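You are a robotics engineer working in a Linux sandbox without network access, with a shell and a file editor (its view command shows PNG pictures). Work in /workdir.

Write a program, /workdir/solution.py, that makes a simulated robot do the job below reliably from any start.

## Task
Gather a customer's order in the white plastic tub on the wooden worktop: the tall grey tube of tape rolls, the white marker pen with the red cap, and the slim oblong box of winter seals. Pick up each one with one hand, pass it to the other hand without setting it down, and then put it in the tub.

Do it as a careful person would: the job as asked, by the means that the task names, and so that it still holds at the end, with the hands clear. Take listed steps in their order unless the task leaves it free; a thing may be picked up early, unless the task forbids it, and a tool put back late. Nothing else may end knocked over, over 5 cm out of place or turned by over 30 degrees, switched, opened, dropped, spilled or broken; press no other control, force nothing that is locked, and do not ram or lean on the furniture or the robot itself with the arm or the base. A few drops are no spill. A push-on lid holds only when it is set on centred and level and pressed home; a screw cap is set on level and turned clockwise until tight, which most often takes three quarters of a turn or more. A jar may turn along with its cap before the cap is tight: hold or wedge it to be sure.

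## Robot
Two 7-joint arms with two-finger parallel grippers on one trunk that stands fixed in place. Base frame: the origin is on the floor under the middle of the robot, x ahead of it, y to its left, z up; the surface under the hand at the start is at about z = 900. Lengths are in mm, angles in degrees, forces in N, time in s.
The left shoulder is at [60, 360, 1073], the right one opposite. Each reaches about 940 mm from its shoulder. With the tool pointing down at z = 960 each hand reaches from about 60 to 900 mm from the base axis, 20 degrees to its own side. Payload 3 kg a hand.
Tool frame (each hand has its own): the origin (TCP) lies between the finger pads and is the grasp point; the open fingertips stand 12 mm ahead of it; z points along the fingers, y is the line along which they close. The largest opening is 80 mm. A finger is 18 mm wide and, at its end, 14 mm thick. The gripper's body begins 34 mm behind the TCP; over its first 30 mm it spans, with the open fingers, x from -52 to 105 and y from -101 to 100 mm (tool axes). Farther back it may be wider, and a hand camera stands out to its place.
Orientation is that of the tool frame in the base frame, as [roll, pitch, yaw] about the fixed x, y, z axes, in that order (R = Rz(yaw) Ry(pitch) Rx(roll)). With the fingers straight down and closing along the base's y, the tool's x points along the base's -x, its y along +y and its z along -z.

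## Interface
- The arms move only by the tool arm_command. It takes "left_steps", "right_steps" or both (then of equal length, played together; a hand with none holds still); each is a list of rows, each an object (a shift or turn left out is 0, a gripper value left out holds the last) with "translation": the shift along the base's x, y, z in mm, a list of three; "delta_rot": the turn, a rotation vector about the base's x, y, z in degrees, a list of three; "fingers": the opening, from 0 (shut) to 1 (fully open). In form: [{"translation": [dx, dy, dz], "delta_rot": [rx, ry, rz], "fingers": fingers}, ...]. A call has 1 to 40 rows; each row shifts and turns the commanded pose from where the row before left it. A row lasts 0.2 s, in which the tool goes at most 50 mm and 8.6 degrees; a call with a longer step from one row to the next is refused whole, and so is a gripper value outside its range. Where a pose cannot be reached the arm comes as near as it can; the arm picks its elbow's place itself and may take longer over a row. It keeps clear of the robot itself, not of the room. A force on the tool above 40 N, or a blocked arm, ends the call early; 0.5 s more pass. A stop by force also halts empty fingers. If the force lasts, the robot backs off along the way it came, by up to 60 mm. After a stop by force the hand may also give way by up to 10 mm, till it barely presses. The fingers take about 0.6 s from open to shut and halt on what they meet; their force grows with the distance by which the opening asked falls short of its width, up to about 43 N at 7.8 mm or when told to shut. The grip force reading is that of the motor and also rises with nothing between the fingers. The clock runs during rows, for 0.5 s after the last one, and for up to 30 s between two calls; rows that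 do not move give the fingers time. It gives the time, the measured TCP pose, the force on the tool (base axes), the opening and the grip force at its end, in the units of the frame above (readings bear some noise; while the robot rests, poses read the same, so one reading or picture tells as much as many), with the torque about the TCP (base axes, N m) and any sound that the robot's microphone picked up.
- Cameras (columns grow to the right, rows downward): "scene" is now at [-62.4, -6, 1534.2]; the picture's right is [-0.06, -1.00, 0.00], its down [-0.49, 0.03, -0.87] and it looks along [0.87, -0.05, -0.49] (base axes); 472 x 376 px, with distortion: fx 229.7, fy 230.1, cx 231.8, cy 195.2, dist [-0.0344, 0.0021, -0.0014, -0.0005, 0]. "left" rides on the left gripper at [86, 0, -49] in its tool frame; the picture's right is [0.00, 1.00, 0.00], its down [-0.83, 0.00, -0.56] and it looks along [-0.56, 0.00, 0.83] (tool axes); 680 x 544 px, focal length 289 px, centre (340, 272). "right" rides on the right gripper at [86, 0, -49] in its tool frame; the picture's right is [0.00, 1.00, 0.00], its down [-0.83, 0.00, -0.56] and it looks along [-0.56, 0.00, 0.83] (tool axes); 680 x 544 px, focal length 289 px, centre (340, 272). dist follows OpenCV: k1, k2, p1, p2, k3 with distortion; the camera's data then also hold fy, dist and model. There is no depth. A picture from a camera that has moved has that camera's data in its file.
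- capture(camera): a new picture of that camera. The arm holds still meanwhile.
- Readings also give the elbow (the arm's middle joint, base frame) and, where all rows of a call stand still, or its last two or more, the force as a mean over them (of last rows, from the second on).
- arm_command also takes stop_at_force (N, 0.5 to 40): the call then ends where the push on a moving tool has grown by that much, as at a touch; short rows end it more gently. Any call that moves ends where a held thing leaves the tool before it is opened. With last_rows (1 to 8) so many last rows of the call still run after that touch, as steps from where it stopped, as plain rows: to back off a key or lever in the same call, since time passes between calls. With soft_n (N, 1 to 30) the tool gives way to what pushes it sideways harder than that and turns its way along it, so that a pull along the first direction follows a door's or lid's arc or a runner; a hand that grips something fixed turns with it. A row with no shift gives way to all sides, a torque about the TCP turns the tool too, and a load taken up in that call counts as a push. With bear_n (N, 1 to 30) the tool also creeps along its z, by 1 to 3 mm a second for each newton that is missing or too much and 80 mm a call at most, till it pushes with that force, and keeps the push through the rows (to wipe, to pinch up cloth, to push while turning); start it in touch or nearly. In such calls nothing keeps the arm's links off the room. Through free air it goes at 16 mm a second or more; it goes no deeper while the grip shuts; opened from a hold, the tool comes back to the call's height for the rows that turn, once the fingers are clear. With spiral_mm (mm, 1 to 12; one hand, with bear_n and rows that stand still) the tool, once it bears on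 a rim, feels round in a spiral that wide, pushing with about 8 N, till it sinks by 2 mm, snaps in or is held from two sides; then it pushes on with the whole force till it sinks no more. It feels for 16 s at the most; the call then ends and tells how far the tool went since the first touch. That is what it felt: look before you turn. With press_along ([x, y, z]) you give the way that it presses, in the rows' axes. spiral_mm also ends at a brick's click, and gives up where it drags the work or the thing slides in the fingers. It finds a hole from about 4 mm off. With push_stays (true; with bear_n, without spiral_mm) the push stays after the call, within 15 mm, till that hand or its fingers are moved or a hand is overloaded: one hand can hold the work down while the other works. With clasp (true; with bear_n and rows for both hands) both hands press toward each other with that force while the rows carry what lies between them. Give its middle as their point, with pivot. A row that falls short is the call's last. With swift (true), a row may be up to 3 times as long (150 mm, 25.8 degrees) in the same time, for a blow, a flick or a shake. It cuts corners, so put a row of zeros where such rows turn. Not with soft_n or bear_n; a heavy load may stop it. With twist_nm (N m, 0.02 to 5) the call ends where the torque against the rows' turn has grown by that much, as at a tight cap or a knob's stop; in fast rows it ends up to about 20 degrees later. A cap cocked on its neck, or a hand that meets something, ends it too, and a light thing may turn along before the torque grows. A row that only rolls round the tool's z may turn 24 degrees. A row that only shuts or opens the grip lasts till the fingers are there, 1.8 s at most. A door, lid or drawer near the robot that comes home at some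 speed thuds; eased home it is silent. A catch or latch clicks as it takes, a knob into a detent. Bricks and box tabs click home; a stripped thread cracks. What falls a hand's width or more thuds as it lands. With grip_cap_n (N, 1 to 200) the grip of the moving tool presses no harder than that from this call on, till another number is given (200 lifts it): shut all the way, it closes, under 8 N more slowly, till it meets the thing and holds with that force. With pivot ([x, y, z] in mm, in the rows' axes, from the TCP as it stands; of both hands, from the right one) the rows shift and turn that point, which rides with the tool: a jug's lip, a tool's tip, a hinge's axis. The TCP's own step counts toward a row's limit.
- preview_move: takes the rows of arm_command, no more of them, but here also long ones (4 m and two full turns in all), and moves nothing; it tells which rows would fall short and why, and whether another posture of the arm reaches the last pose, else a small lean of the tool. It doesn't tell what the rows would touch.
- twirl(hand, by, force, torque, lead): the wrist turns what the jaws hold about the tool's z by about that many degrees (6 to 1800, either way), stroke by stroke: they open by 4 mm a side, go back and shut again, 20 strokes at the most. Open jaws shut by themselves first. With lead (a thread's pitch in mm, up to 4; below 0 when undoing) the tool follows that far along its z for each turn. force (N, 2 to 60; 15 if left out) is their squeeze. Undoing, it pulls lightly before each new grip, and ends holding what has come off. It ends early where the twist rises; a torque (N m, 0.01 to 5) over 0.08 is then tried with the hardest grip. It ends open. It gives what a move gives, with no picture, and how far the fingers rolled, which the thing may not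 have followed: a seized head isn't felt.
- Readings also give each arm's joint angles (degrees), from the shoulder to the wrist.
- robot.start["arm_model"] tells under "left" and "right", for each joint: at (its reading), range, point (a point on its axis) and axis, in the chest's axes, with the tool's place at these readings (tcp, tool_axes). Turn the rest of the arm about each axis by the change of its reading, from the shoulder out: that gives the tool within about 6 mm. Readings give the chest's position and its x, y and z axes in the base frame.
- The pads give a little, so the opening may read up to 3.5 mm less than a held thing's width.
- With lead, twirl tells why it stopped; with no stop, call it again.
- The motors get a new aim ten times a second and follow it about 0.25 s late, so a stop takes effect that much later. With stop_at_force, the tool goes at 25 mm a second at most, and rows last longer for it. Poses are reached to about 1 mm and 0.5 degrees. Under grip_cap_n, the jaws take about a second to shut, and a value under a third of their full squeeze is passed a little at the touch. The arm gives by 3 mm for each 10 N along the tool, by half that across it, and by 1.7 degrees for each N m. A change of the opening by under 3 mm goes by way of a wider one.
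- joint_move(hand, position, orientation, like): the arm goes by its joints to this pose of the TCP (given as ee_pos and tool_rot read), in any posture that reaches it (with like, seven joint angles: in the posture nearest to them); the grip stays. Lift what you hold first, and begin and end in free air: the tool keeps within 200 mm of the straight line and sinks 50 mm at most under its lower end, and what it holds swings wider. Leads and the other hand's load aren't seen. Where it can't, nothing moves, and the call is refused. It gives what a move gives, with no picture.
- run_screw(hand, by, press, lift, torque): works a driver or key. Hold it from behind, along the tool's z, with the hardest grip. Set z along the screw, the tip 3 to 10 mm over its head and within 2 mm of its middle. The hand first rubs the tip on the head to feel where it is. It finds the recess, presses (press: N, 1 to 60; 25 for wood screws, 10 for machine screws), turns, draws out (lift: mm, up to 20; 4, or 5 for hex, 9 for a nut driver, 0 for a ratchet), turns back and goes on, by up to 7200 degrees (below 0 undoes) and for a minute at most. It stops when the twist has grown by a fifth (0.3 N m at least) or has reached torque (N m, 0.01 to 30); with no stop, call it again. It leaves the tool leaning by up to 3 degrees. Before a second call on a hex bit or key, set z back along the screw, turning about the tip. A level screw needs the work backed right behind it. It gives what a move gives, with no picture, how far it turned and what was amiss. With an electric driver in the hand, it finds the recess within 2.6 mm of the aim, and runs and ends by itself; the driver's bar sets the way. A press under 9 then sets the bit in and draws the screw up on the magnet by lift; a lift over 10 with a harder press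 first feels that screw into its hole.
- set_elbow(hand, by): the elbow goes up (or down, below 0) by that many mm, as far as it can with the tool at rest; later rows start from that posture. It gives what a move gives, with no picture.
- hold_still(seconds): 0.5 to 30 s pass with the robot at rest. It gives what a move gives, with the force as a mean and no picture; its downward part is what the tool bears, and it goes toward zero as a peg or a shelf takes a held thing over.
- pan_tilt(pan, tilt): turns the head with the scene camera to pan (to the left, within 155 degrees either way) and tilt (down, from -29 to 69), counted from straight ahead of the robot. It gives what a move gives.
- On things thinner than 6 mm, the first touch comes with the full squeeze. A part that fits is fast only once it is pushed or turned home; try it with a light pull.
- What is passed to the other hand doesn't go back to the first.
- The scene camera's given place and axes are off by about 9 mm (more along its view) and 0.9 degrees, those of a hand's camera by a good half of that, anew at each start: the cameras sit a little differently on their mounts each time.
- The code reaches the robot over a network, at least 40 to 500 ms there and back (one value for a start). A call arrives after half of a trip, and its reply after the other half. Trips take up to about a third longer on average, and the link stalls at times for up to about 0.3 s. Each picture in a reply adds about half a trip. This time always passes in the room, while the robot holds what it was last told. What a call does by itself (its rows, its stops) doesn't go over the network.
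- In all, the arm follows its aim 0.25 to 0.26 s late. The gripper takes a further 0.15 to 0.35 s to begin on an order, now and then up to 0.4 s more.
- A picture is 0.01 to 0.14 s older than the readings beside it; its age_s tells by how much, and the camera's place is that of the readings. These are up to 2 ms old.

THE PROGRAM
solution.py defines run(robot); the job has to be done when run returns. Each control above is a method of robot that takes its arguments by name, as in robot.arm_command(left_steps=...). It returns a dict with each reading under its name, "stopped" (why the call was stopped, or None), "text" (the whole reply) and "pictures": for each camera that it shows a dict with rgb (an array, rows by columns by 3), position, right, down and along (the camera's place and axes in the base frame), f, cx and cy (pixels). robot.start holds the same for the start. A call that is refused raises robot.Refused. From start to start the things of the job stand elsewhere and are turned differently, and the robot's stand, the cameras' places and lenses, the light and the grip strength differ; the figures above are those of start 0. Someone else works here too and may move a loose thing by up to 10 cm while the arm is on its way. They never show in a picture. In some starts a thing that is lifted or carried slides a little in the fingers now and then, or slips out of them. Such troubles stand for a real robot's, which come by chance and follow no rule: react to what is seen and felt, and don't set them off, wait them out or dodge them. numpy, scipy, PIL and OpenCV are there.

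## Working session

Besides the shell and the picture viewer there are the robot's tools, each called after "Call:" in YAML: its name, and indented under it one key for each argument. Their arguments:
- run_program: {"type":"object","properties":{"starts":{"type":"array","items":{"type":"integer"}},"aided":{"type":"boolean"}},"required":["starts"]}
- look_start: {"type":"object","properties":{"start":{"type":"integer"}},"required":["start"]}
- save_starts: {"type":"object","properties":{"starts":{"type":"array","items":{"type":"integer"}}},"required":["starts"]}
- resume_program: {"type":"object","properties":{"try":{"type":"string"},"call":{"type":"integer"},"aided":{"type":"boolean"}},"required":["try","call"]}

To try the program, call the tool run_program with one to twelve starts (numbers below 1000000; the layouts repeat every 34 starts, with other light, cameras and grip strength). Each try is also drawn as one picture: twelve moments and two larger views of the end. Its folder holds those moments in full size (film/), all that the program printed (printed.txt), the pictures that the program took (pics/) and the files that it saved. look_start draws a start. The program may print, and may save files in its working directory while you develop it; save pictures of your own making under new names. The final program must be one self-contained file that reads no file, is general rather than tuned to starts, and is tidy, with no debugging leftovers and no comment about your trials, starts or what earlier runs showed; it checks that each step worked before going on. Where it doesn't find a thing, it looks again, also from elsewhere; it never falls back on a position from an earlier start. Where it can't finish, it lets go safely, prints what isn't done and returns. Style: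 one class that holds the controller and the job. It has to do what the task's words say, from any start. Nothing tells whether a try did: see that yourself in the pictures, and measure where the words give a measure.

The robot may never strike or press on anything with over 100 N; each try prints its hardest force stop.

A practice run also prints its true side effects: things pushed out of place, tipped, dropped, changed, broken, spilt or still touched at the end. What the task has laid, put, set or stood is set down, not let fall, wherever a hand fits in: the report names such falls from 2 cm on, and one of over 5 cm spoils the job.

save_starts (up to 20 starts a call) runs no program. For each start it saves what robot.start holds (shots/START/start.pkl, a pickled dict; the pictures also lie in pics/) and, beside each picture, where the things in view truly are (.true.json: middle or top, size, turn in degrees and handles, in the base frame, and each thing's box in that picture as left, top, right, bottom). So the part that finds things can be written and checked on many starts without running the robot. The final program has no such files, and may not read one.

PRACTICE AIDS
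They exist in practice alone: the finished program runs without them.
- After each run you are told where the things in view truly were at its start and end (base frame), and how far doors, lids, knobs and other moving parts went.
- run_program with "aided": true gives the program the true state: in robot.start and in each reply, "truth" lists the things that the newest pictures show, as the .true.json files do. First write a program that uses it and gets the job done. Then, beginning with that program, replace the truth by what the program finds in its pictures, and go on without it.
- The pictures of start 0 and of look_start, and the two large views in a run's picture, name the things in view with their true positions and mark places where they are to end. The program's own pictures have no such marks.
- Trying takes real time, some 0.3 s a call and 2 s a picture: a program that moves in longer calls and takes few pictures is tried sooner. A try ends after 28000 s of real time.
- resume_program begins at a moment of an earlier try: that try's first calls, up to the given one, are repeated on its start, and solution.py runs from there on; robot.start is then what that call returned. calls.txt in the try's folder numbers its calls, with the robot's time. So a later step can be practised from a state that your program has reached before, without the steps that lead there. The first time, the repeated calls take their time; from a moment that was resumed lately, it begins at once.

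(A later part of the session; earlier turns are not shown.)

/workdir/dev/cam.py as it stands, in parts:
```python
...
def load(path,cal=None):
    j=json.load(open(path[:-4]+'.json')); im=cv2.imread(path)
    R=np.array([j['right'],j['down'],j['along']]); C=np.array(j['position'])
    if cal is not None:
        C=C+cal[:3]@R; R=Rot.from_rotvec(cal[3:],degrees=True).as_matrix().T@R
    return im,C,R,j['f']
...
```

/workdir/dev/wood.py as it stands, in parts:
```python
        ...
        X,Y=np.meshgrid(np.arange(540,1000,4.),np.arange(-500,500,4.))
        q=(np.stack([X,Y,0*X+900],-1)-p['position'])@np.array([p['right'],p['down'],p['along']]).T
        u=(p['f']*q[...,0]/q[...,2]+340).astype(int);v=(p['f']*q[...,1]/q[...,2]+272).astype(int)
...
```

View /workdir/pics/a.png

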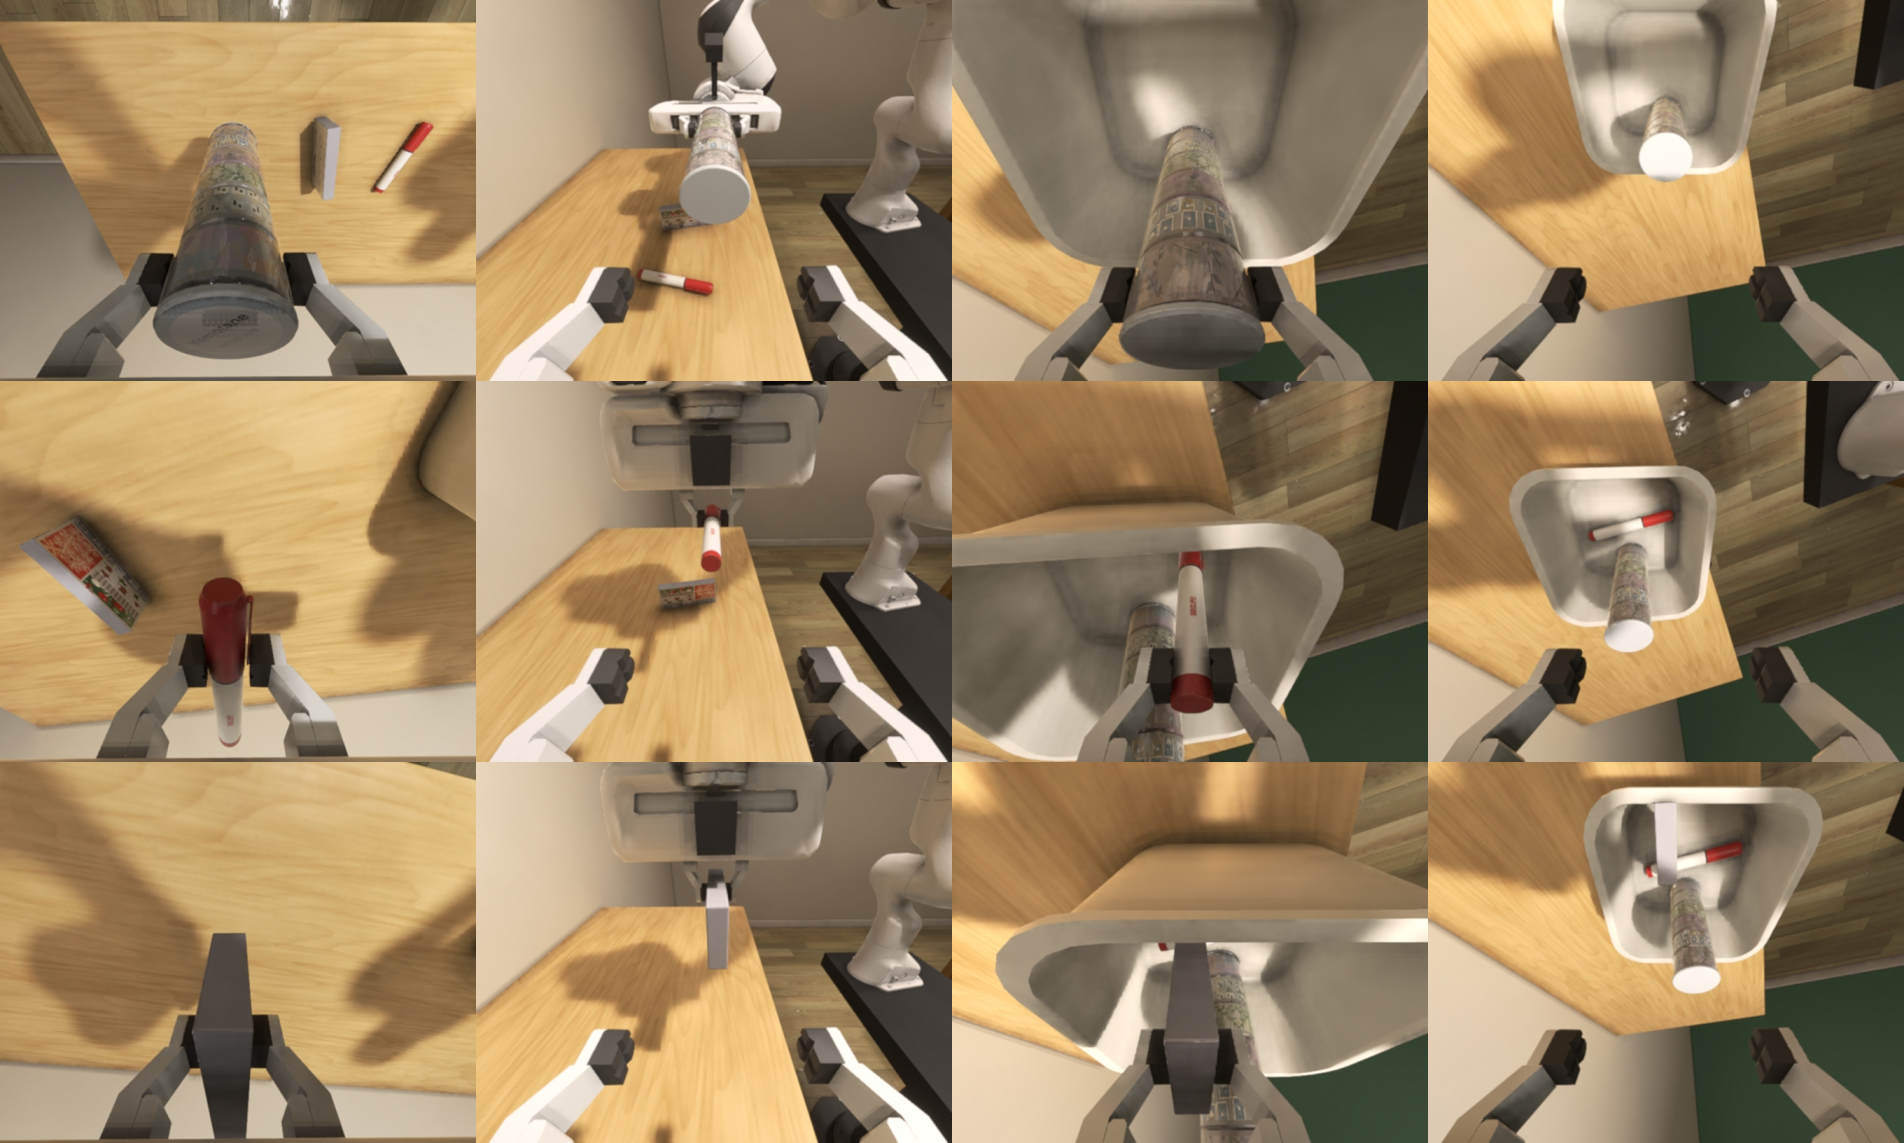

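```bash
cd /workdir; mkdir -p src; cat > src/1_head.py <<'E'
"""Packs a tape tube, a marker pen and a seal box into a tub, passing each from hand to hand.

Lengths are in mm and angles in degrees. A pose is a 4 x 4 matrix, and most helpers take whole
stacks of poses. The long axis of every thing is the z axis of its pose.
"""
from collections import namedtuple
from types import SimpleNamespace

import cv2
import numpy as np
from scipy.optimize import least_squares
from scipy.spatial.transform import Rotation

# A prism along z whose cross-section is a rectangle with rounded corners.
Solid = namedtuple("Solid", "half corner")

ORDER = ("tube", "pen", "box")
SHAPES = {
    "tube": Solid((26.0, 26.0, 89.0), 26.0),
    "pen": Solid((9.0, 9.0, 67.5), 9.0),
    "box": Solid((30.0, 9.0, 62.5), 0.0),
    "tub": Solid((106.0, 106.0, 2.0), 45.0),  # the rim alone
}
# The ways in which each can rest: (turn about x, turn about y, height of its middle).
RESTS = {
    "tube": ((0, 0, 89.0), (0, 90, 26.0)),
    "pen": ((0, 90, 9.0),),
    "box": ((0, 90, 30.0), (90, 0, 9.0), (0, 0, 62.5)),
    "tub": ((0, 0, 108.0),),
}

TOP = 900.0  # height of the worktop
FLOOR = TOP + 4.0  # of the tub
RIM = TOP + 110.0
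UP = np.array([0.0, 0.0, 1.0])

OTHER = {"left": "right", "right": "left"}
SHOULDER = {"left": np.array([60.0, 360.0, 1073.0]), "right": np.array([60.0, -360.0, 1073.0])}
UPPER_ARM, FOREARM, WRIST_OFFSET, WRIST_TO_TCP = 326.6, 392.8, 88.0, 207.0
FULL_GAP = 80.0
# Palm, rear block, camera and its stalk, as (middle, half size) in the tool frame.
HAND_BODY = (((0, 0, -46), (26, 101, 12)), ((0, 0, -84), (32, 103, 28)),
             ((-41, 0, -55), (11, 15, 20)), ((88, 0, -51), (17, 14, 17)),
             ((52, 0, -68), (22, 6, 12)))
# Points on the top, bottom and inner edge of a fully open finger pad, as its camera sees them.
PAD_EDGES = np.array([[9.0, 45.0, 9.3], [-9.0, 45.0, -5.2], [-8.0, 40.0, 9.8]])


# ---------------------------------------------------------------- geometry

def unit(v):
    return v / np.maximum(np.linalg.norm(v, axis=-1, keepdims=True), 1e-9)


def dot(a, b):
    return np.sum(a * b, axis=-1, keepdims=True)


def ramp(value, start, full):
    """0 up to `start`, 1 at `full`, and rising as a square."""
    return np.maximum((value - start) / (full - start), 0.0) ** 2


def shift(x=0.0, y=0.0, z=0.0):
    offset = np.stack(np.broadcast_arrays(x, y, z), axis=-1)
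    pose = np.tile(np.eye(4), offset.shape[:-1] + (1, 1))
    pose[..., :3, 3] = offset
    return pose


def turn(axis, angle):
    angle = np.radians(angle)
    i, j = {"x": (1, 2), "y": (2, 0), "z": (0, 1)}[axis]
    pose = np.tile(np.eye(4), np.shape(angle) + (1, 1))
    pose[..., i, i] = pose[..., j, j] = np.cos(angle)
    pose[..., j, i] = np.sin(angle)
    pose[..., i, j] = -np.sin(angle)
    return pose


def spin(rotvec):
    """The turn by a rotation vector in degrees."""
    pose = np.tile(np.eye(4), np.shape(rotvec)[:-1] + (1, 1))
    pose[..., :3, :3] = Rotation.from_rotvec(rotvec, degrees=True).as_matrix()
    return pose


def swing(a, b):
    """Rotation vector of the least turn that takes direction a to direction b."""
    axis = np.cross(a, b)
    angle = np.arctan2(np.linalg.norm(axis, axis=-1, keepdims=True), dot(a, b))
    return unit(axis) * np.degrees(angle)


def moved(pose, offset):
    pose = np.array(np.broadcast_arrays(pose, np.zeros(np.shape(offset)[:-1] + (4, 4)))[0])
    pose[..., :3, 3] += offset
    return pose


def turned(pose, rotation):
    """The pose turned about its own origin by a rotation given in the outer frame."""
    result = rotation @ pose
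    result[..., :3, 3] = pose[..., :3, 3]
    return result


def inverse(pose):
    return np.linalg.inv(pose)


def transform(pose, points):
    return points @ np.swapaxes(pose[..., :3, :3], -1, -2) + pose[..., None, :3, 3]


def rotvec_between(a, b):
    return Rotation.from_matrix(b[..., :3, :3] @ np.swapaxes(a[..., :3, :3], -1, -2)).as_rotvec(True)


def resting(rest, x, y, yaw):
    about_x, about_y, height = rest
    return shift(x, y, TOP + height) @ turn("z", yaw) @ turn("x", about_x) @ turn("y", about_y)


def outline(solid):
    """Corners of the polygon that stands for the solid's cross-section, anticlockwise."""
    (half_x, half_y, _), radius = solid
    corners = []
    for quarter, (sx, sy) in enumerate(((1, 1), (-1, 1), (-1, -1), (1, -1))):
        for angle in np.radians(90 * quarter + np.arange(11.25, 90, 22.5)) if radius else (0.0,):
            corners.append([sx * (half_x - radius) + 1.01 * radius * np.cos(angle),
                            sy * (half_y - radius) + 1.01 * radius * np.sin(angle)])
    return np.array(corners)


def corners_of(solid):
    ring, half_z = outline(solid), solid.half[2]
    return np.vstack([np.c_[ring, np.full(len(ring), z)] for z in (-half_z, half_z)])


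def surface(solid, spacing):
    """Points spread over the solid's surface."""
    axes = [np.linspace(-h, h, int(np.ceil(2 * h / spacing)) + 1) for h in solid.half]
    points = np.stack(np.meshgrid(*axes), axis=-1).reshape(-1, 3)
    points = points[np.any(np.abs(points) >= np.array(solid.half) - 1e-6, axis=1)]
    if solid.corner:
        points[:, :2] = unit(points[:, :2]) * np.abs(points[:, :2]).max(axis=1, keepdims=True)
    return points


def extruded(across, along):
    """Signed distance to a prism, from those to its cross-section and to its ends."""
    outside = np.sqrt(np.maximum(across, 0) ** 2 + np.maximum(along, 0) ** 2)
    return outside + np.minimum(np.maximum(across, along), 0)


def distance(solid, points):
    """Signed distance to the solid from points in its own frame."""
    (half_x, half_y, half_z), radius = solid
    x, y, z = (np.abs(points[..., k]) for k in range(3))
    return extruded(extruded(x - (half_x - radius), y - (half_y - radius)) - radius, z - half_z)


def beyond_wall(tub, points):
    """How far points lie outside the inner face of the tub's tapering wall, or of its extension."""
    local = transform(inverse(tub), points)
    depth = np.clip(RIM - points[..., 2], 0.0, RIM - TOP)
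    x, y = (np.abs(local[..., k]) - 61.0 + 0.075 * depth for k in range(2))
    return extruded(x, y) - 35.0 + 0.05 * depth


def tub_distance(tub, points):
    return extruded(np.abs(beyond_wall(tub, points) - 5.0) - 5.0, points[..., 2] - RIM)


def hand_parts(gap):
    """The boxes that make up a hand, as (middle, solid) in the tool frame; fingers come first."""
    parts = [part for side in (-1, 1) for part in (
        ((0, side * (gap / 2 + 7), 3), (9, 7, 9)), ((0, side * (gap / 2 + 17), -20), (10, 10, 14)))]
    return [(np.array(middle, float), Solid(half, 0.0)) for middle, half in parts + list(HAND_BODY)]


def hand_points(gap):
    parts = hand_parts(gap)
    spacings = (18, 28, 18, 28, 16, 50, 30, 18, 24)
    return np.vstack([middle + surface(solid, s) for (middle, solid), s in zip(parts, spacings)])


def hand_distance(parts, points):
    return np.min([distance(solid, points - middle) for middle, solid in parts], axis=0)


def posture(hand, tools):
    """The elbow-up posture of an arm for tool poses.

    Gives its strain (0 at ease, over 10 at a limit), the wrist's roll, and balls round its links.
    """
    mirror = np.array([1.0, -1.0 if hand == "left" else 1.0, 1.0])
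    x, z = tools[..., :3, 0] * mirror, tools[..., :3, 2] * mirror
    hub = (tools[..., :3, 3] - SHOULDER[hand]) * mirror - WRIST_TO_TCP * z
    fore = unit(unit(hub) * [1.0, 1.0, 0.0] - 0.1 * UP)
    for _ in range(5):
        out = unit(fore - dot(fore, z) * z)
        wrist = hub - WRIST_OFFSET * out
        span = np.linalg.norm(wrist, axis=-1, keepdims=True)
        line = wrist / span
        lift = unit(UP - dot(UP, line) * line)
        length = np.clip(span, 150.0, UPPER_ARM + FOREARM - 3.0)
        bend = np.arccos((FOREARM ** 2 + length ** 2 - UPPER_ARM ** 2) / (2 * FOREARM * length))
        dip = bend + np.radians(12.1)
        fore = np.cos(dip) * line - np.sin(dip) * lift
    under = -np.sin(dip) * line - np.cos(dip) * lift
    twist = np.degrees(np.arctan2(dot(z, np.cross(fore, under)), dot(z, under)))[..., 0]
    flex = np.degrees(np.arccos(np.clip(dot(z, fore), -1, 1)))[..., 0]
    roll = np.degrees(np.arctan2(dot(x, np.cross(out, z)), -dot(x, out)))[..., 0]
    roll = (roll + 225.0) % 360.0 - 225.0
    span = span[..., 0]
    strain = (ramp(span, 660, 710) + 10 * ramp(span, 710, 718) + ramp(span, 380, 330)
              + ramp(np.abs(twist), 90, 110) + 2 * ramp(flex, 40, 15) + 10 * ramp(flex, 15, 8)
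              + ramp(flex, 125, 140))
    elbow = wrist - FOREARM * (np.cos(bend) * line - np.sin(bend) * lift)
    bulge = unit(np.cross(out, z))
    balls = [elbow, 0.65 * elbow + 0.35 * wrist, 0.3 * elbow + 0.7 * wrist + 30 * bulge, wrist,
             wrist + 75 * bulge, hub - 35 * z, hub + 20 * z, hub + 70 * z]
    return SimpleNamespace(
        strain=strain, roll=roll, roll_strain=ramp(np.abs(roll + 45), 135, 144),
        balls=np.stack(balls, axis=-2) * mirror + SHOULDER[hand],
        radii=np.array([85.0, 70, 70, 62, 58, 55, 55, 68]))


def minimise(cost, guesses, rng, rounds=4, count=200):
    """Cross-entropy search from a cloud of guesses; gives the best parameters and their cost."""
    costs = cost(guesses)
    for _ in range(rounds):
        best = np.argsort(costs)[:max(count // 12, 8)]
        guesses, costs = guesses[best], costs[best]
        pairs = rng.integers(len(best), size=(3, count))
        trials = (guesses[pairs[0] // 2] + rng.uniform(0.1, 0.8, (count, 1))
                  * (guesses[pairs[1]] - guesses[pairs[2]])
                  + rng.normal(size=(count, guesses.shape[1])) * 0.25 * guesses.std(axis=0))
        guesses, costs = np.vstack([guesses, trials]), np.r_[costs, cost(trials)]
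    return guesses[np.argmin(costs)], costs.min()


E
cat > src/2_vision.py <<'E'
# ---------------------------------------------------------------- pictures

def pad_edges(rgb):
    """Top row, bottom row and innermost column of each dark finger pad, or None if unclear."""
    grey = cv2.GaussianBlur(rgb.astype(np.float32).mean(axis=2), (0, 0), 0.7)

    def step(profile, low, high):
        slope = np.gradient(profile)
        k = low + slope[low:high].argmax()
        curve = min(slope[k - 1] - 2 * slope[k] + slope[k + 1], -1e-6)
        return k + np.clip(0.5 * (slope[k - 1] - slope[k + 1]) / curve, -1, 1)

    edges = []
    for flipped in (False, True):
        image = grey[:, ::-1] if flipped else grey
        mean = cv2.blur(image, (35, 55))[350:470, 140:260]
        row, column = np.add(np.unravel_index(mean.argmin(), mean.shape), (350, 140))
        window = image[row - 55:row + 55, column - 25:column + 45]
        dark = window < mean.min() + 0.35 * (np.percentile(window, 85) - mean.min())
        dark = cv2.morphologyEx(dark.astype(np.uint8), cv2.MORPH_OPEN, np.ones((5, 5), np.uint8))
        count, _, stats, _ = cv2.connectedComponentsWithStats(dark)
        if count < 2:
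            return None
        left, _, width, _, _ = stats[1 + stats[1:, 4].argmax()]
        inner = column - 26 + left + width
        level = np.sqrt(image)
        top = step(-level[:, inner - 24:inner - 11].mean(axis=1), row - 55, row - 20)
        bottom = step(level[:, inner - 34:inner - 18].mean(axis=1), int(top) + 65, int(top) + 92)
        inner = step(level[int(top) + 19:int(top) + 30].mean(axis=0), inner - 5, inner + 6)
        edges += [top, bottom, grey.shape[1] - 1 - inner if flipped else inner]
    return np.array(edges)


def camera_pose(picture):
    pose = shift(*picture["position"])
    pose[:3, :3] = np.c_[picture["right"], picture["down"], picture["along"]]
    return pose


def project(view, points):
    """Pixel columns, rows and depths of points."""
    local = (points - view.pose[:3, 3]) @ view.pose[:3, :3]
    depth = np.maximum(local[..., 2], 5.0)
    return (view.f * local[..., 0] / depth + view.cx - 0.5,
            view.f * local[..., 1] / depth + view.cy - 0.5, depth)


def sample(image, u, v):
    """Interpolated pixel values; 0 outside the picture."""
    count = u.size
    maps = [np.resize(np.clip(a, -9, 9999).astype(np.float32), (count // 512 + 1, 512)) for a in (u, v)]
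    values = cv2.remap(image, *maps, cv2.INTER_LINEAR)
    return values.reshape((-1,) + image.shape[2:])[:count].reshape(u.shape + image.shape[2:])


def paint(mask, view, points, value, margin):
    """Paints the convex hull of points into a mask."""
    u, v, depth = project(view, points)
    if np.sum(depth > 5) >= 3:
        hull = cv2.convexHull(np.clip(np.c_[u, v], -4000, 4000)[depth > 5].astype(np.int32))
        cv2.fillConvexPoly(mask, hull, value)
        cv2.polylines(mask, [hull], True, value, 2 * margin + 1)


def colour_layers(rgb):
    """Log brightness, yellowness and redness, the last two freed of the brightness."""
    red, green, blue = cv2.split(np.log(cv2.GaussianBlur(rgb.astype(np.float32), (0, 0), 0.6) + 6))
    light = (red + green + blue) / 3 - 5
    return cv2.merge([light, (red + green) / 2 - blue + 0.08 * light, red - green])


def smoothed(view, width):
    if width not in view.smoothed:
        view.smoothed[width] = cv2.GaussianBlur(view.layers, (0, 0), 0.6 * width)
    return view.smoothed[width]


def edge_samples(solid):
    """Short pieces of a solid's edges, each with the two faces that meet there."""
    ring, half_z = outline(solid), solid.half[2]
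    sides = np.roll(ring, -1, axis=0) - ring
    normals = np.vstack([np.c_[unit(sides[:, ::-1] * [1, -1]), np.zeros(len(ring))], -UP, UP])
    offsets = np.r_[dot(normals[:-2, :2], ring)[:, 0], half_z, half_z]
    middles, pieces, faces = [], [], []
    for k, (corner, side) in enumerate(zip(ring, sides)):
        for start, edge, pair in (([*corner, -half_z], [0, 0, 2 * half_z], (k, (k - 1) % len(ring))),
                                  ([*corner, -half_z], [*side, 0], (k, len(ring))),
                                  ([*corner, half_z], [*side, 0], (k, len(ring) + 1))):
            count = int(np.ceil(np.linalg.norm(edge) / 9))
            for fraction in (np.arange(count) + 0.5) / count:
                middles.append(np.add(start, np.multiply(edge, fraction)))
                pieces.append(np.divide(edge, count))
                faces.append(pair)
    return SimpleNamespace(normals=normals, offsets=offsets, middles=np.array(middles),
                           pieces=np.array(pieces), faces=np.array(faces).T)


EDGES = {name: edge_samples(solid) for name, solid in SHAPES.items()}


def outline_match(name, poses, view, visible, blur):
    """How well the silhouette of a thing at each pose lies on an outline in a view.

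    Gives the match (up to 1 against bare wood, up to 0.5 against anything else) summed over the
    visible part of the silhouette, and the share that this part has.
    """
    edges = EDGES[name]
    local = inverse(view.pose) @ poses
    eye = -np.einsum("nji,nj->ni", local[:, :3, :3], local[:, :3, 3])
    facing = eye @ edges.normals.T > edges.offsets
    pose, piece = np.nonzero(facing[:, edges.faces[0]] != facing[:, edges.faces[1]])
    rotation, origin = local[pose, :3, :3], local[pose, :3, 3]
    point = np.einsum("nij,nj->ni", rotation, edges.middles[piece]) + origin
    along = np.einsum("nij,nj->ni", rotation, edges.pieces[piece])
    depth = np.maximum(point[:, 2:], 15.0)
    pixel = view.f * point[:, :2] / depth + (view.cx - 0.5, view.cy - 0.5)
    normal = np.cross(point, along)
    length = np.linalg.norm(normal[:, :2], axis=1) / np.linalg.norm(point, axis=1)
    normal = unit(normal[:, :2] * -np.sign(dot(normal, origin)))
    scale = view.f / max(np.median(np.linalg.norm(local[:, :3, 3], axis=1)), 60.0)
    width = int(2 ** np.clip(np.round(np.log2(blur * scale)), 0, 3))
    layers = smoothed(view, width)
    inside, outside, beyond = (sample(layers, *(pixel + k * width * normal).T) for k in (-1, 1, 2.5))
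    jump = inside - outside
    wood = np.clip((0.2 - beyond[:, 3]) / 0.1, 0, 1)
    any_edge = np.tanh(np.linalg.norm(jump[:, :3] * (0.7, 1.5, 1.5), axis=1) / 0.25)
    busy = np.tanh(np.linalg.norm((outside - beyond)[:, :3] * (0.7, 1.5, 1.5), axis=1) / 0.25)
    match = wood * np.tanh(jump[:, 3] / 0.15) + (1 - wood) * 0.6 * (any_edge - 0.5 * busy)
    weight = length * sample(visible, *pixel.T) * (depth[:, 0] > 15)
    total = np.bincount(pose, length, len(poses)) + 1e-6
    return (np.bincount(pose, weight * match, len(poses)) / total,
            np.bincount(pose, weight, len(poses)) / total)


def marking_match(name, poses, view, visible):
    """For the pen, whose ends are red and whose barrel is not, how far that is seen (up to 1)."""
    if name != "pen":
        return np.zeros(len(poses))
    u, v, _ = project(view, transform(poses, np.outer([-62, -50, -35, -8, 8, 35, 50, 62], UP)))
    red = np.clip(sample(view.layers[..., 2].copy(), u, v) / 0.25 - 1, 0, 1) * sample(visible, u, v)
    pattern = np.array([0.2, 0.3, 0.3, -0.4, -0.4, -0.3, -0.2, 0.2])
    return np.maximum(red @ pattern, red @ pattern[::-1])


E
cat > src/3_see.py <<'E'
class OrderPacker:
    """Controls the two arms and does the job. A step that goes wrong raises RuntimeError."""

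    def __init__(self, robot):
        self.robot = robot
        self.rng = np.random.default_rng(0)
        self.measured, self.gap, self.roll = {}, {}, {}
        self.read(robot.start)
        self.tool = dict(self.measured)  # as commanded
        self.mount = {hand: np.eye(4) for hand in OTHER}  # each camera's offset from its given place
        self.wood = {}  # the worktop's colour in each camera
        self.worktop = None  # its least and greatest x and y
        self.places = {}  # poses of the tub and of the things that are at rest
        self.packed = set()  # what lies in the tub
        self.held = None  # name, hand and pose in that hand of what is carried
        self.givers = {}  # for each thing that has been passed, the hand that gave it

    def read(self, reply):
        for hand in OTHER:
            pose = shift(*reply[f"{hand}_ee_pos"])
            pose[:3, :3] = Rotation.from_euler("xyz", reply[f"{hand}_tool_rot"], True).as_matrix()
            self.measured[hand] = pose
            self.gap[hand] = reply[f"{hand}_finger_gap"]
            self.roll[hand] = reply[f"{hand}_joint angles"][6]

    # ------------------------------------------------------------ seeing

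    def calibrate(self, hand, picture):
        """Finds how a camera sits on its mount from where it sees the open finger pads."""
        edges = pad_edges(picture["rgb"])
        if edges is None:
            return False
        pads = transform(self.measured[hand], np.vstack([PAD_EDGES * (1, -1, 1), PAD_EDGES]))
        view = SimpleNamespace(f=picture["f"], cx=picture["cx"], cy=picture["cy"])

        def misfit(p):
            view.pose = camera_pose(picture) @ shift(*p[:3]) @ spin(p[3:])
            u, v, _ = project(view, pads)
            seen = np.array([v[0], v[1], u[2], v[3], v[4], u[5]])
            return np.r_[(seen - edges) / 0.7, p[:3] / 4.0, p[3:] / 0.3]

        fit = least_squares(misfit, np.zeros(6))
        if np.abs(fit.fun[:6]).max() > 3:
            return False
        self.mount[hand] = shift(*fit.x[:3]) @ spin(fit.x[3:])
        return True

    def view_of(self, hand, picture):
        """Prepares a picture: colours relative to the wood's, and the parts the robot covers."""
        view = SimpleNamespace(pose=camera_pose(picture) @ self.mount[hand], f=picture["f"],
                               cx=picture["cx"], cy=picture["cy"], smoothed={}, robot=[])
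        layers = colour_layers(picture["rgb"])
        view.free = np.ones(layers.shape[:2], np.float32)
        for middle, solid in hand_parts(self.gap[hand])[:5]:
            paint(view.free, view, transform(self.measured[hand], middle + surface(solid, 12)), 0, 3)
        view.free[:4] = view.free[-4:] = view.free[:, :4] = view.free[:, -4:] = 0
        other = OTHER[hand]
        for middle, solid in hand_parts(self.gap[other]):
            view.robot.append(transform(self.measured[other], middle + corners_of(solid)))
        arm = posture(other, self.measured[other])
        ball = unit(surface(Solid((1, 1, 1), 0), 1))
        view.robot += [middle + radius * ball for middle, radius in zip(arm.balls, arm.radii)]

        low, high = self.worktop or ((550, -400), (950, 400))
        grid = np.mgrid[low[0]:high[0]:6.0, low[1]:high[1]:6.0, TOP:TOP + 1].reshape(3, -1).T
        u, v, _ = project(view, grid)
        colours = sample(layers, u, v)[sample(view.free, u, v) > 0.5, 1:]
        if hand not in self.wood:
            self.wood[hand] = np.median(colours, axis=0)
        colours = colours[np.abs(colours - self.wood[hand]).max(axis=1) < 0.15]
        wood = np.median(colours, axis=0) if len(colours) > 200 else self.wood[hand]
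        layers[..., 1:] -= wood
        foreign = np.clip(np.maximum(-layers[..., 1], layers[..., 2] - 0.1), -0.03, 0.45)
        view.layers = np.dstack([layers, foreign])
        return view

    def look(self, hand):
        return self.view_of(hand, self.robot.capture(camera=hand)["pictures"][hand])

    def visible(self, view, name, near=None):
        """Mask of where nothing known hides a thing that lies near a point, or anywhere."""
        eye = view.pose[:3, 3]
        covers = list(view.robot)
        covers += [transform(pose, corners_of(SHAPES[other])) for other, pose in self.places.items()
                   if other not in (name, "tub")]
        if self.held and self.held.name != name:
            covers.append(transform(self.carried(), corners_of(SHAPES[self.held.name])))
        if near is not None:
            covers = [points for points in covers
                      if np.linalg.norm(points.mean(axis=0) - eye) < np.linalg.norm(near - eye)]
        if name != "tub" and "tub" in self.places:
            tub, ring = self.places["tub"], outline(SHAPES["tub"])
            rings = [transform(tub, np.c_[ring * size, np.full(len(ring), z)])
                     for size, z in ((1.0, 2), (0.9, 2), (0.83, -108))]
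            if near is None or (near[2] < RIM and beyond_wall(tub, near[None])[0] > 0
                                and np.linalg.norm(tub[:2, 3] - eye[:2]) < np.linalg.norm((near - eye)[:2])):
                covers.append(np.vstack(rings))
            elif near[2] < RIM:
                for k in range(len(ring)):
                    wall = np.vstack([points[[k - 1, k]] for points in rings])
                    outward = np.cross(wall[1] - wall[0], wall[0] - wall[4])
                    if outward @ (eye - wall[0]) > 0 > outward @ (near - wall[0]):
                        covers.append(wall)
        mask = view.free.copy()
        for points in covers:
            paint(mask, view, points, 0, 2)
        return mask

    def match(self, name, poses, views, masks, blur):
        """The match of poses with all views, and the mean share of the silhouette that is seen."""
        score = seen = 0.0
        for view, mask in zip(views, masks):
            outline_score, share = outline_match(name, poses, view, mask, blur)
            marks = 0.3 * (marking_match(name, poses, view, mask) - 0.7 * share) * (name == "pen")
            score, seen = score + outline_score + marks, seen + share
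        return score / len(views), seen / len(views)

    def fit(self, name, views, poses_of, spread, masks=None, count=300, stiffness=0.0):
        """Fits a thing's pose to views; `poses_of` turns parameters near zero into poses."""
        spread = np.array(spread, float)
        if masks is None:
            near = poses_of(np.zeros((1, len(spread))))[0, :3, 3]
            masks = [self.visible(view, name, near) for view in views]
        best = np.zeros(len(spread))
        for blur, width in ((5.0, 1.0), (2.5, 0.35), (1.0, 0.12)):
            def cost(p):
                score, seen = self.match(name, poses_of(p), views, masks, blur)
                return -score - 0.25 * (1 - seen) + stiffness * np.sum((p / spread) ** 2, axis=1)

            guesses = best + self.rng.normal(size=(count, len(spread))) * spread * width
            guesses[0] = best
            best, _ = minimise(cost, guesses, self.rng, rounds=len(spread), count=100)
            count = 120
        pose = poses_of(best[None])
        score, seen = (value[0] for value in self.match(name, pose, views, masks, 1.5))
        return SimpleNamespace(pose=pose[0], quality=score / (seen + 0.03), seen=seen)

    def fit_resting(self, name, pose, views, spread=6.0, masks=None):
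        """Fits a thing's place and turn on the worktop, from near a pose."""
        def poses_of(p):
            return moved(turned(np.tile(pose, (len(p), 1, 1)), turn("z", p[:, 2])), p * (1, 1, 0))

        return self.fit(name, views, poses_of, (spread, spread, spread), masks)

    def search(self, name, views):
        """Looks for a thing all over the worktop, in each way that it can rest."""
        masks = [self.visible(view, name) for view in views]
        low, high = self.worktop
        step = 10.0 if name == "tub" else 5.0
        spots = np.mgrid[low[0]:high[0]:step, low[1]:high[1]:step].reshape(2, -1).T
        span = {"tub": 90, "tube": 180, "pen": 180, "box": 180}[name]
        core = surface(Solid(np.multiply(SHAPES[name].half, 0.6), 0), 1e3)

        def filled(points):
            hits = seen = 0.0
            for view, mask in zip(views, masks):
                u, v, _ = project(view, points)
                weight = sample(mask, u, v)
                hits, seen = hits + weight * (sample(smoothed(view, 1), u, v)[..., 3] > 0.12), seen + weight
            return hits.sum(axis=-1) / (seen.sum(axis=-1) + 0.1)

        fits = []
        for rest in RESTS[name]:
            middles = np.c_[spots, np.full(len(spots), TOP + rest[2])]
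            x, y = spots[filled(middles[:, None]) > 0.7].T
            yaws = [0.0] if name == "tube" and rest[1] == 0 else np.arange(0, span, 11.25)
            poses = resting(rest, x[:, None], y[:, None], yaws).reshape(-1, 4, 4)
            if len(poses) == 0:
                continue
            poses = poses[np.argsort(-filled(transform(poses, core)))[:4000]]
            score, _ = self.match(name, poses, views, masks, 5.0)
            for _ in range(2):
                pose = poses[score.argmax()]
                fits.append(self.fit_resting(name, pose, views, 4.0, masks))
                score[np.linalg.norm(poses[:, :3, 3] - pose[:3, 3], axis=1) < 40] = -1
        return max(fits, key=lambda fit: fit.quality * min(fit.seen, 0.4), default=None)

    def measure_worktop(self, views):
        """Finds the rectangle of wood from views that show its near and far edge."""
        xs, ys = np.arange(300.0, 1300.0, 4.0), np.arange(-900.0, 900.0, 4.0)
        grid = np.stack(np.meshgrid(xs, ys, [TOP], indexing="ij"), axis=-1)[:, :, 0]
        wood = seen = 0.0
        for view in views:
            u, v, _ = project(view, grid)
            weight = sample(view.free, u, v)
            light, _, _, foreign = np.moveaxis(sample(smoothed(view, 2), u, v), -1, 0)
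            wood, seen = wood + weight * (foreign < 0.12), seen + weight
        limits = []
        for axis, values in ((1, xs), (0, ys)):
            good = wood.sum(axis=axis) > 0.4 * seen.sum(axis=axis) + 1
            runs = np.split(np.nonzero(good)[0], np.nonzero(np.diff(np.nonzero(good)[0]) > 25)[0] + 1)
            longest = max(runs, key=len)
            limits.append(values[longest[[0, -1]]])
            wood, seen = wood[longest[0]:longest[-1]], seen[longest[0]:longest[-1]]
        self.worktop = tuple(np.transpose(limits))

E
cat > dev/build.py <<'E'
import glob,sys
src=''.join(open(f).read() for f in sorted(glob.glob('/workdir/src/*.py')))
open('/workdir/dev/prog.py','w').write(src)
if len(sys.argv)>1:
    if sys.argv[1]=='dev': src+=open('/workdir/dev/hooks.py').read()
    open('/workdir/solution.py','w').write(src)
E
cat > dev/t_start.py <<'E'
import sys,pickle,json,time,types
sys.path.insert(0,'/workdir/dev')
from prog import *
np.set_printoptions(suppress=True,precision=1,linewidth=170)
NM={'tape tube':'tube','white tub':'tub','marker pen':'pen','half-size winter seal box':'box'}
def err(name,pose,t):
    d=pose[:3,3]-t['centre']
    if name=='tub': d[2]=0; a=np.degrees(np.arctan2(pose[1,0],pose[0,0])); e=(a-t['yaw']+45)%90-45
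    elif name=='tube': e=0
    else: a=np.degrees(np.arctan2(pose[1,2],pose[0,2])); e=(a-t['yaw']+90)%180-90
    return d,e
if __name__=='__main__':
  E=[]
  for i in map(int,sys.argv[1:]) if len(sys.argv)>1 else range(34):
    s=pickle.load(open(f'shots/{i}/start.pkl','rb'))
    th={}
    for c in ['scene','left','right']:
        for t in json.load(open(f'shots/{i}/pics/000_{c}.true.json'))['things']: th[NM[t['name']]]=t
    P=OrderPacker(types.SimpleNamespace(start=s)); t0=time.time()
    ok=[P.calibrate(h,s['pictures'][h]) for h in OTHER]
    views=[P.view_of(h,s['pictures'][h]) for h in OTHER]
    P.measure_worktop(views)
    line=f'{i} {"" if all(ok) else ok} {np.ravel(P.worktop).astype(int)}'
    for n in('tub','tube','pen','box'):
        f=P.search(n,views); P.places[n]=f.pose
        d,e=err(n,f.pose,th[n]); E.append([*d,e])
        line+=f' | {n} {np.linalg.norm(d):.1f} {e:.0f} q{f.quality:.2f} s{f.seen:.2f}'
    print(line,f'{time.time()-t0:.1f}s',flush=True)
  E=np.array(E).reshape(-1,4,4); print(np.median(E,axis=0), np.median(np.abs(E),axis=0))
E
python3 dev/build.py; python3 dev/t_start.py
```

```text
0  [ 500 -708 1096  808] | tub 1.2 0 q0.71 s0.61 | tube 3.8 0 q0.54 s0.78 | pen 3.5 -0 q0.92 s1.00 | box 3.5 -0 q0.83 s0.97 6.4s
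1  [ 500 -652 1084  216] | tub 0.0 1 q0.45 s0.83 | tube 1.3 0 q0.49 s0.81 | pen 2.1 -0 q0.92 s1.00 | box 1.7 0 q0.80 s0.92 5.3s
2  [ 492 -644 1088  852] | tub 0.8 -1 q0.54 s0.82 | tube 3.6 0 q0.52 s0.78 | pen 4.8 -2 q0.60 s1.00 | box 5.9 1 q0.63 s1.00 6.0s
3  [ 500 -660 1096  860] | tub 608.2 -37 q0.28 s0.68 | tube 4.8 0 q0.60 s1.00 | pen 3.2 -0 q0.75 s1.00 | box 5.4 0 q0.58 s0.53 6.1s
4  [ 548 -656 1144  860] | tub 2.8 -0 q0.70 s0.86 | tube 1.9 0 q0.60 s0.85 | pen 2.3 -0 q0.90 s1.00 | box 2.8 1 q0.78 s0.96 6.4s
5  [ 496 -704 1092  796] | tub 2.2 1 q0.63 s0.87 | tube 1.9 0 q0.54 s0.73 | pen 2.3 -1 q0.97 s0.89 | box 1.6 0 q0.77 s1.00 5.9s
6  [ 496 -660 1084  852] | tub 497.2 -14 q0.32 s0.70 | tube 2.6 0 q0.54 s0.57 | pen 329.6 -44 q0.15 s0.99 | box 449.2 -29 q0.22 s0.97 6.1s
7  [ 500 -612 1104  892] | tub 317.5 7 q0.16 s0.76 | tube 3.1 0 q0.45 s0.73 | pen 336.4 43 q0.18 s1.00 | box 3.0 -2 q0.46 s0.73 5.9s
8  [ 548 -704 1144  804] | tub 2.7 -0 q0.50 s0.83 | tube 0.8 0 q0.62 s0.67 | pen 1.2 -1 q0.85 s1.00 | box 1.4 -0 q0.79 s1.00 5.2s
9  [ 496 -652 1088  856] | tub 285.3 18 q0.18 s0.68 | tube 1.7 0 q0.62 s0.97 | pen 366.1 80 q-0.09 s1.00 | box 37.7 -14 q0.23 s0.71 5.9s
10  [ 496 -656 1084  852] | tub 2.2 -0 q0.60 s0.62 | tube 1.2 0 q0.53 s0.54 | pen 5.4 0 q0.80 s1.00 | box 0.8 0 q0.71 s0.74 5.2s
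11  [ 492 -656 1096  288] | tub 7.4 0 q0.31 s0.68 | tube 0.9 0 q0.58 s0.83 | pen 2.1 -1 q0.90 s0.94 | box 1.4 -0 q0.65 s1.00 4.8s
12  [ 496 -656 1084  856] | tub 5.1 1 q0.42 s0.76 | tube 2.0 0 q0.56 s1.00 | pen 2.7 0 q0.81 s0.94 | box 4.0 3 q0.70 s0.69 5.3s
13  [ 548 -656 1152  864] | tub 2.5 -0 q0.65 s0.74 | tube 4.8 0 q0.64 s0.48 | pen 1.4 -0 q0.92 s1.00 | box 6.7 0 q0.80 s1.00 5.0s
14  [ 492 -704 1092  800] | tub 2.7 0 q0.57 s0.84 | tube 0.9 0 q0.52 s0.66 | pen 0.3 -1 q0.78 s1.00 | box 0.3 -0 q0.81 s1.00 5.0s
15  [ 496 -652 1092  852] | tub 0.7 1 q0.46 s0.94 | tube 2.1 0 q0.55 s0.90 | pen 2.0 -0 q0.57 s1.00 | box 0.8 -0 q0.71 s1.00 5.3s
16  [ 496 -608 1092  896] | tub 1.4 -1 q0.70 s0.78 | tube 2.2 0 q0.52 s0.83 | pen 1.6 -1 q0.74 s1.00 | box 1.1 -0 q0.72 s1.00 6.4s
17  [ 496 -604 1088  896] | tub 411.6 36 q0.29 s0.74 | tube 1.3 0 q0.58 s0.87 | pen 281.5 42 q0.28 s1.00 | box 2.8 -1 q0.76 s0.54 7.4s
18  [ 500 -648 1092  856] | tub 2.1 0 q0.60 s0.86 | tube 3.8 0 q0.64 s0.85 | pen 3.0 -0 q0.87 s1.00 | box 3.2 0 q0.67 s1.00 6.3s
19  [ 500 -656 1096  868] | tub 8.3 0 q0.38 s0.76 | tube 5.7 0 q0.50 s0.91 | pen 4.4 -1 q0.94 s0.74 | box 6.0 -1 q0.77 s0.76 6.6s
20  [ 496 -656 1096  856] | tub 1.9 0 q0.66 s0.72 | tube 0.4 0 q0.65 s0.62 | pen 5.6 -0 q0.86 s1.00 | box 2.3 0 q0.78 s1.00 7.4s
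21  [ 496 -608 1092  896] | tub 2.0 1 q0.59 s0.82 | tube 0.8 0 q0.66 s0.73 | pen 1.5 -1 q0.85 s1.00 | box 0.1 0 q0.69 s0.99 7.4s
22  [ 496 -604 1080  896] | tub 5.8 -0 q0.32 s0.81 | tube 2.1 0 q0.55 s0.88 | pen 3.5 -0 q0.78 s1.00 | box 3.2 0 q0.78 s1.00 8.4s
23  [ 492 -704 1092  812] | tub 4.3 -2 q0.26 s0.70 | tube 1.8 0 q0.48 s0.86 | pen 7.3 0 q0.56 s1.00 | box 2.3 -0 q0.79 s1.00 8.5s
24  [ 496 -704 1096  808] | tub 0.4 0 q0.56 s0.86 | tube 2.2 0 q0.56 s0.87 | pen 3.0 -2 q0.58 s0.91 | box 2.3 0 q0.77 s1.00 8.1s
25  [ 492 -604 1080  892] | tub 4.8 0 q0.67 s0.83 | tube 3.9 0 q0.63 s1.00 | pen 4.2 -0 q0.89 s1.00 | box 4.5 -0 q0.79 s0.68 8.3s
26  [ 500 -700 1088  796] | tub 2.6 -0 q0.67 s0.87 | tube 4.6 0 q0.53 s0.82 | pen 2.9 0 q0.89 s1.00 | box 4.2 0 q0.83 s1.00 8.0s
27  [ 500  140 1104  844] | tub 292.8 16 q0.18 s0.75 | tube 1226.2 0 q0.30 s0.47 | pen 1165.7 -49 q0.26 s0.21 | box 493.4 66 q0.19 s0.44 6.3s
28  [ 500 -608 1088  896] | tub 2.1 -0 q0.48 s0.88 | tube 1.3 0 q0.60 s0.88 | pen 4.2 -1 q0.85 s0.67 | box 2.9 -1 q0.85 s1.00 8.9s
29  [ 496 -656 1084  844] | tub 5.1 -0 q0.36 s0.86 | tube 1.5 0 q0.63 s0.81 | pen 2.8 0 q0.69 s1.00 | box 2.5 -0 q0.77 s0.97 8.3s
30  [ 496 -660 1092  848] | tub 3.0 -1 q0.49 s0.79 | tube 0.3 0 q0.61 s0.90 | pen 1.0 -0 q0.85 s1.00 | box 0.8 -0 q0.72 s1.00 8.5s
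31  [ 548 -652 1148  852] | tub 445.7 0 q0.27 s0.71 | tube 3.1 0 q0.44 s0.59 | pen 421.8 -53 q0.20 s0.50 | box 5.3 -0 q0.56 s0.79 7.8s
32  [ 496 -704 1084  812] | tub 2.6 1 q0.33 s0.77 | tube 6.1 0 q0.61 s1.00 | pen 0.8 -1 q0.87 s1.00 | box 1.2 1 q0.63 s0.97 7.1s
33  [ 544 -708 1144  804] | tub 2.7 -1 q0.69 s1.00 | tube 3.3 0 q0.63 s0.77 | pen 4.1 -1 q0.91 s1.00 | box 3.2 -0 q0.77 s1.00 7.5s
[[ 1.8  0.   0.   0.1]
 [ 0.2  0.3  0.   0. ]
 [ 0.7  0.5  0.  -0.4]
 [-0.1  0.1  0.  -0. ]] [[2.4 1.2 0.  0.6]
 [1.6 0.9 0.  0. ]
 [1.9 2.1 0.  0.6]
 [1.7 0.9 0.  0.4]]
```

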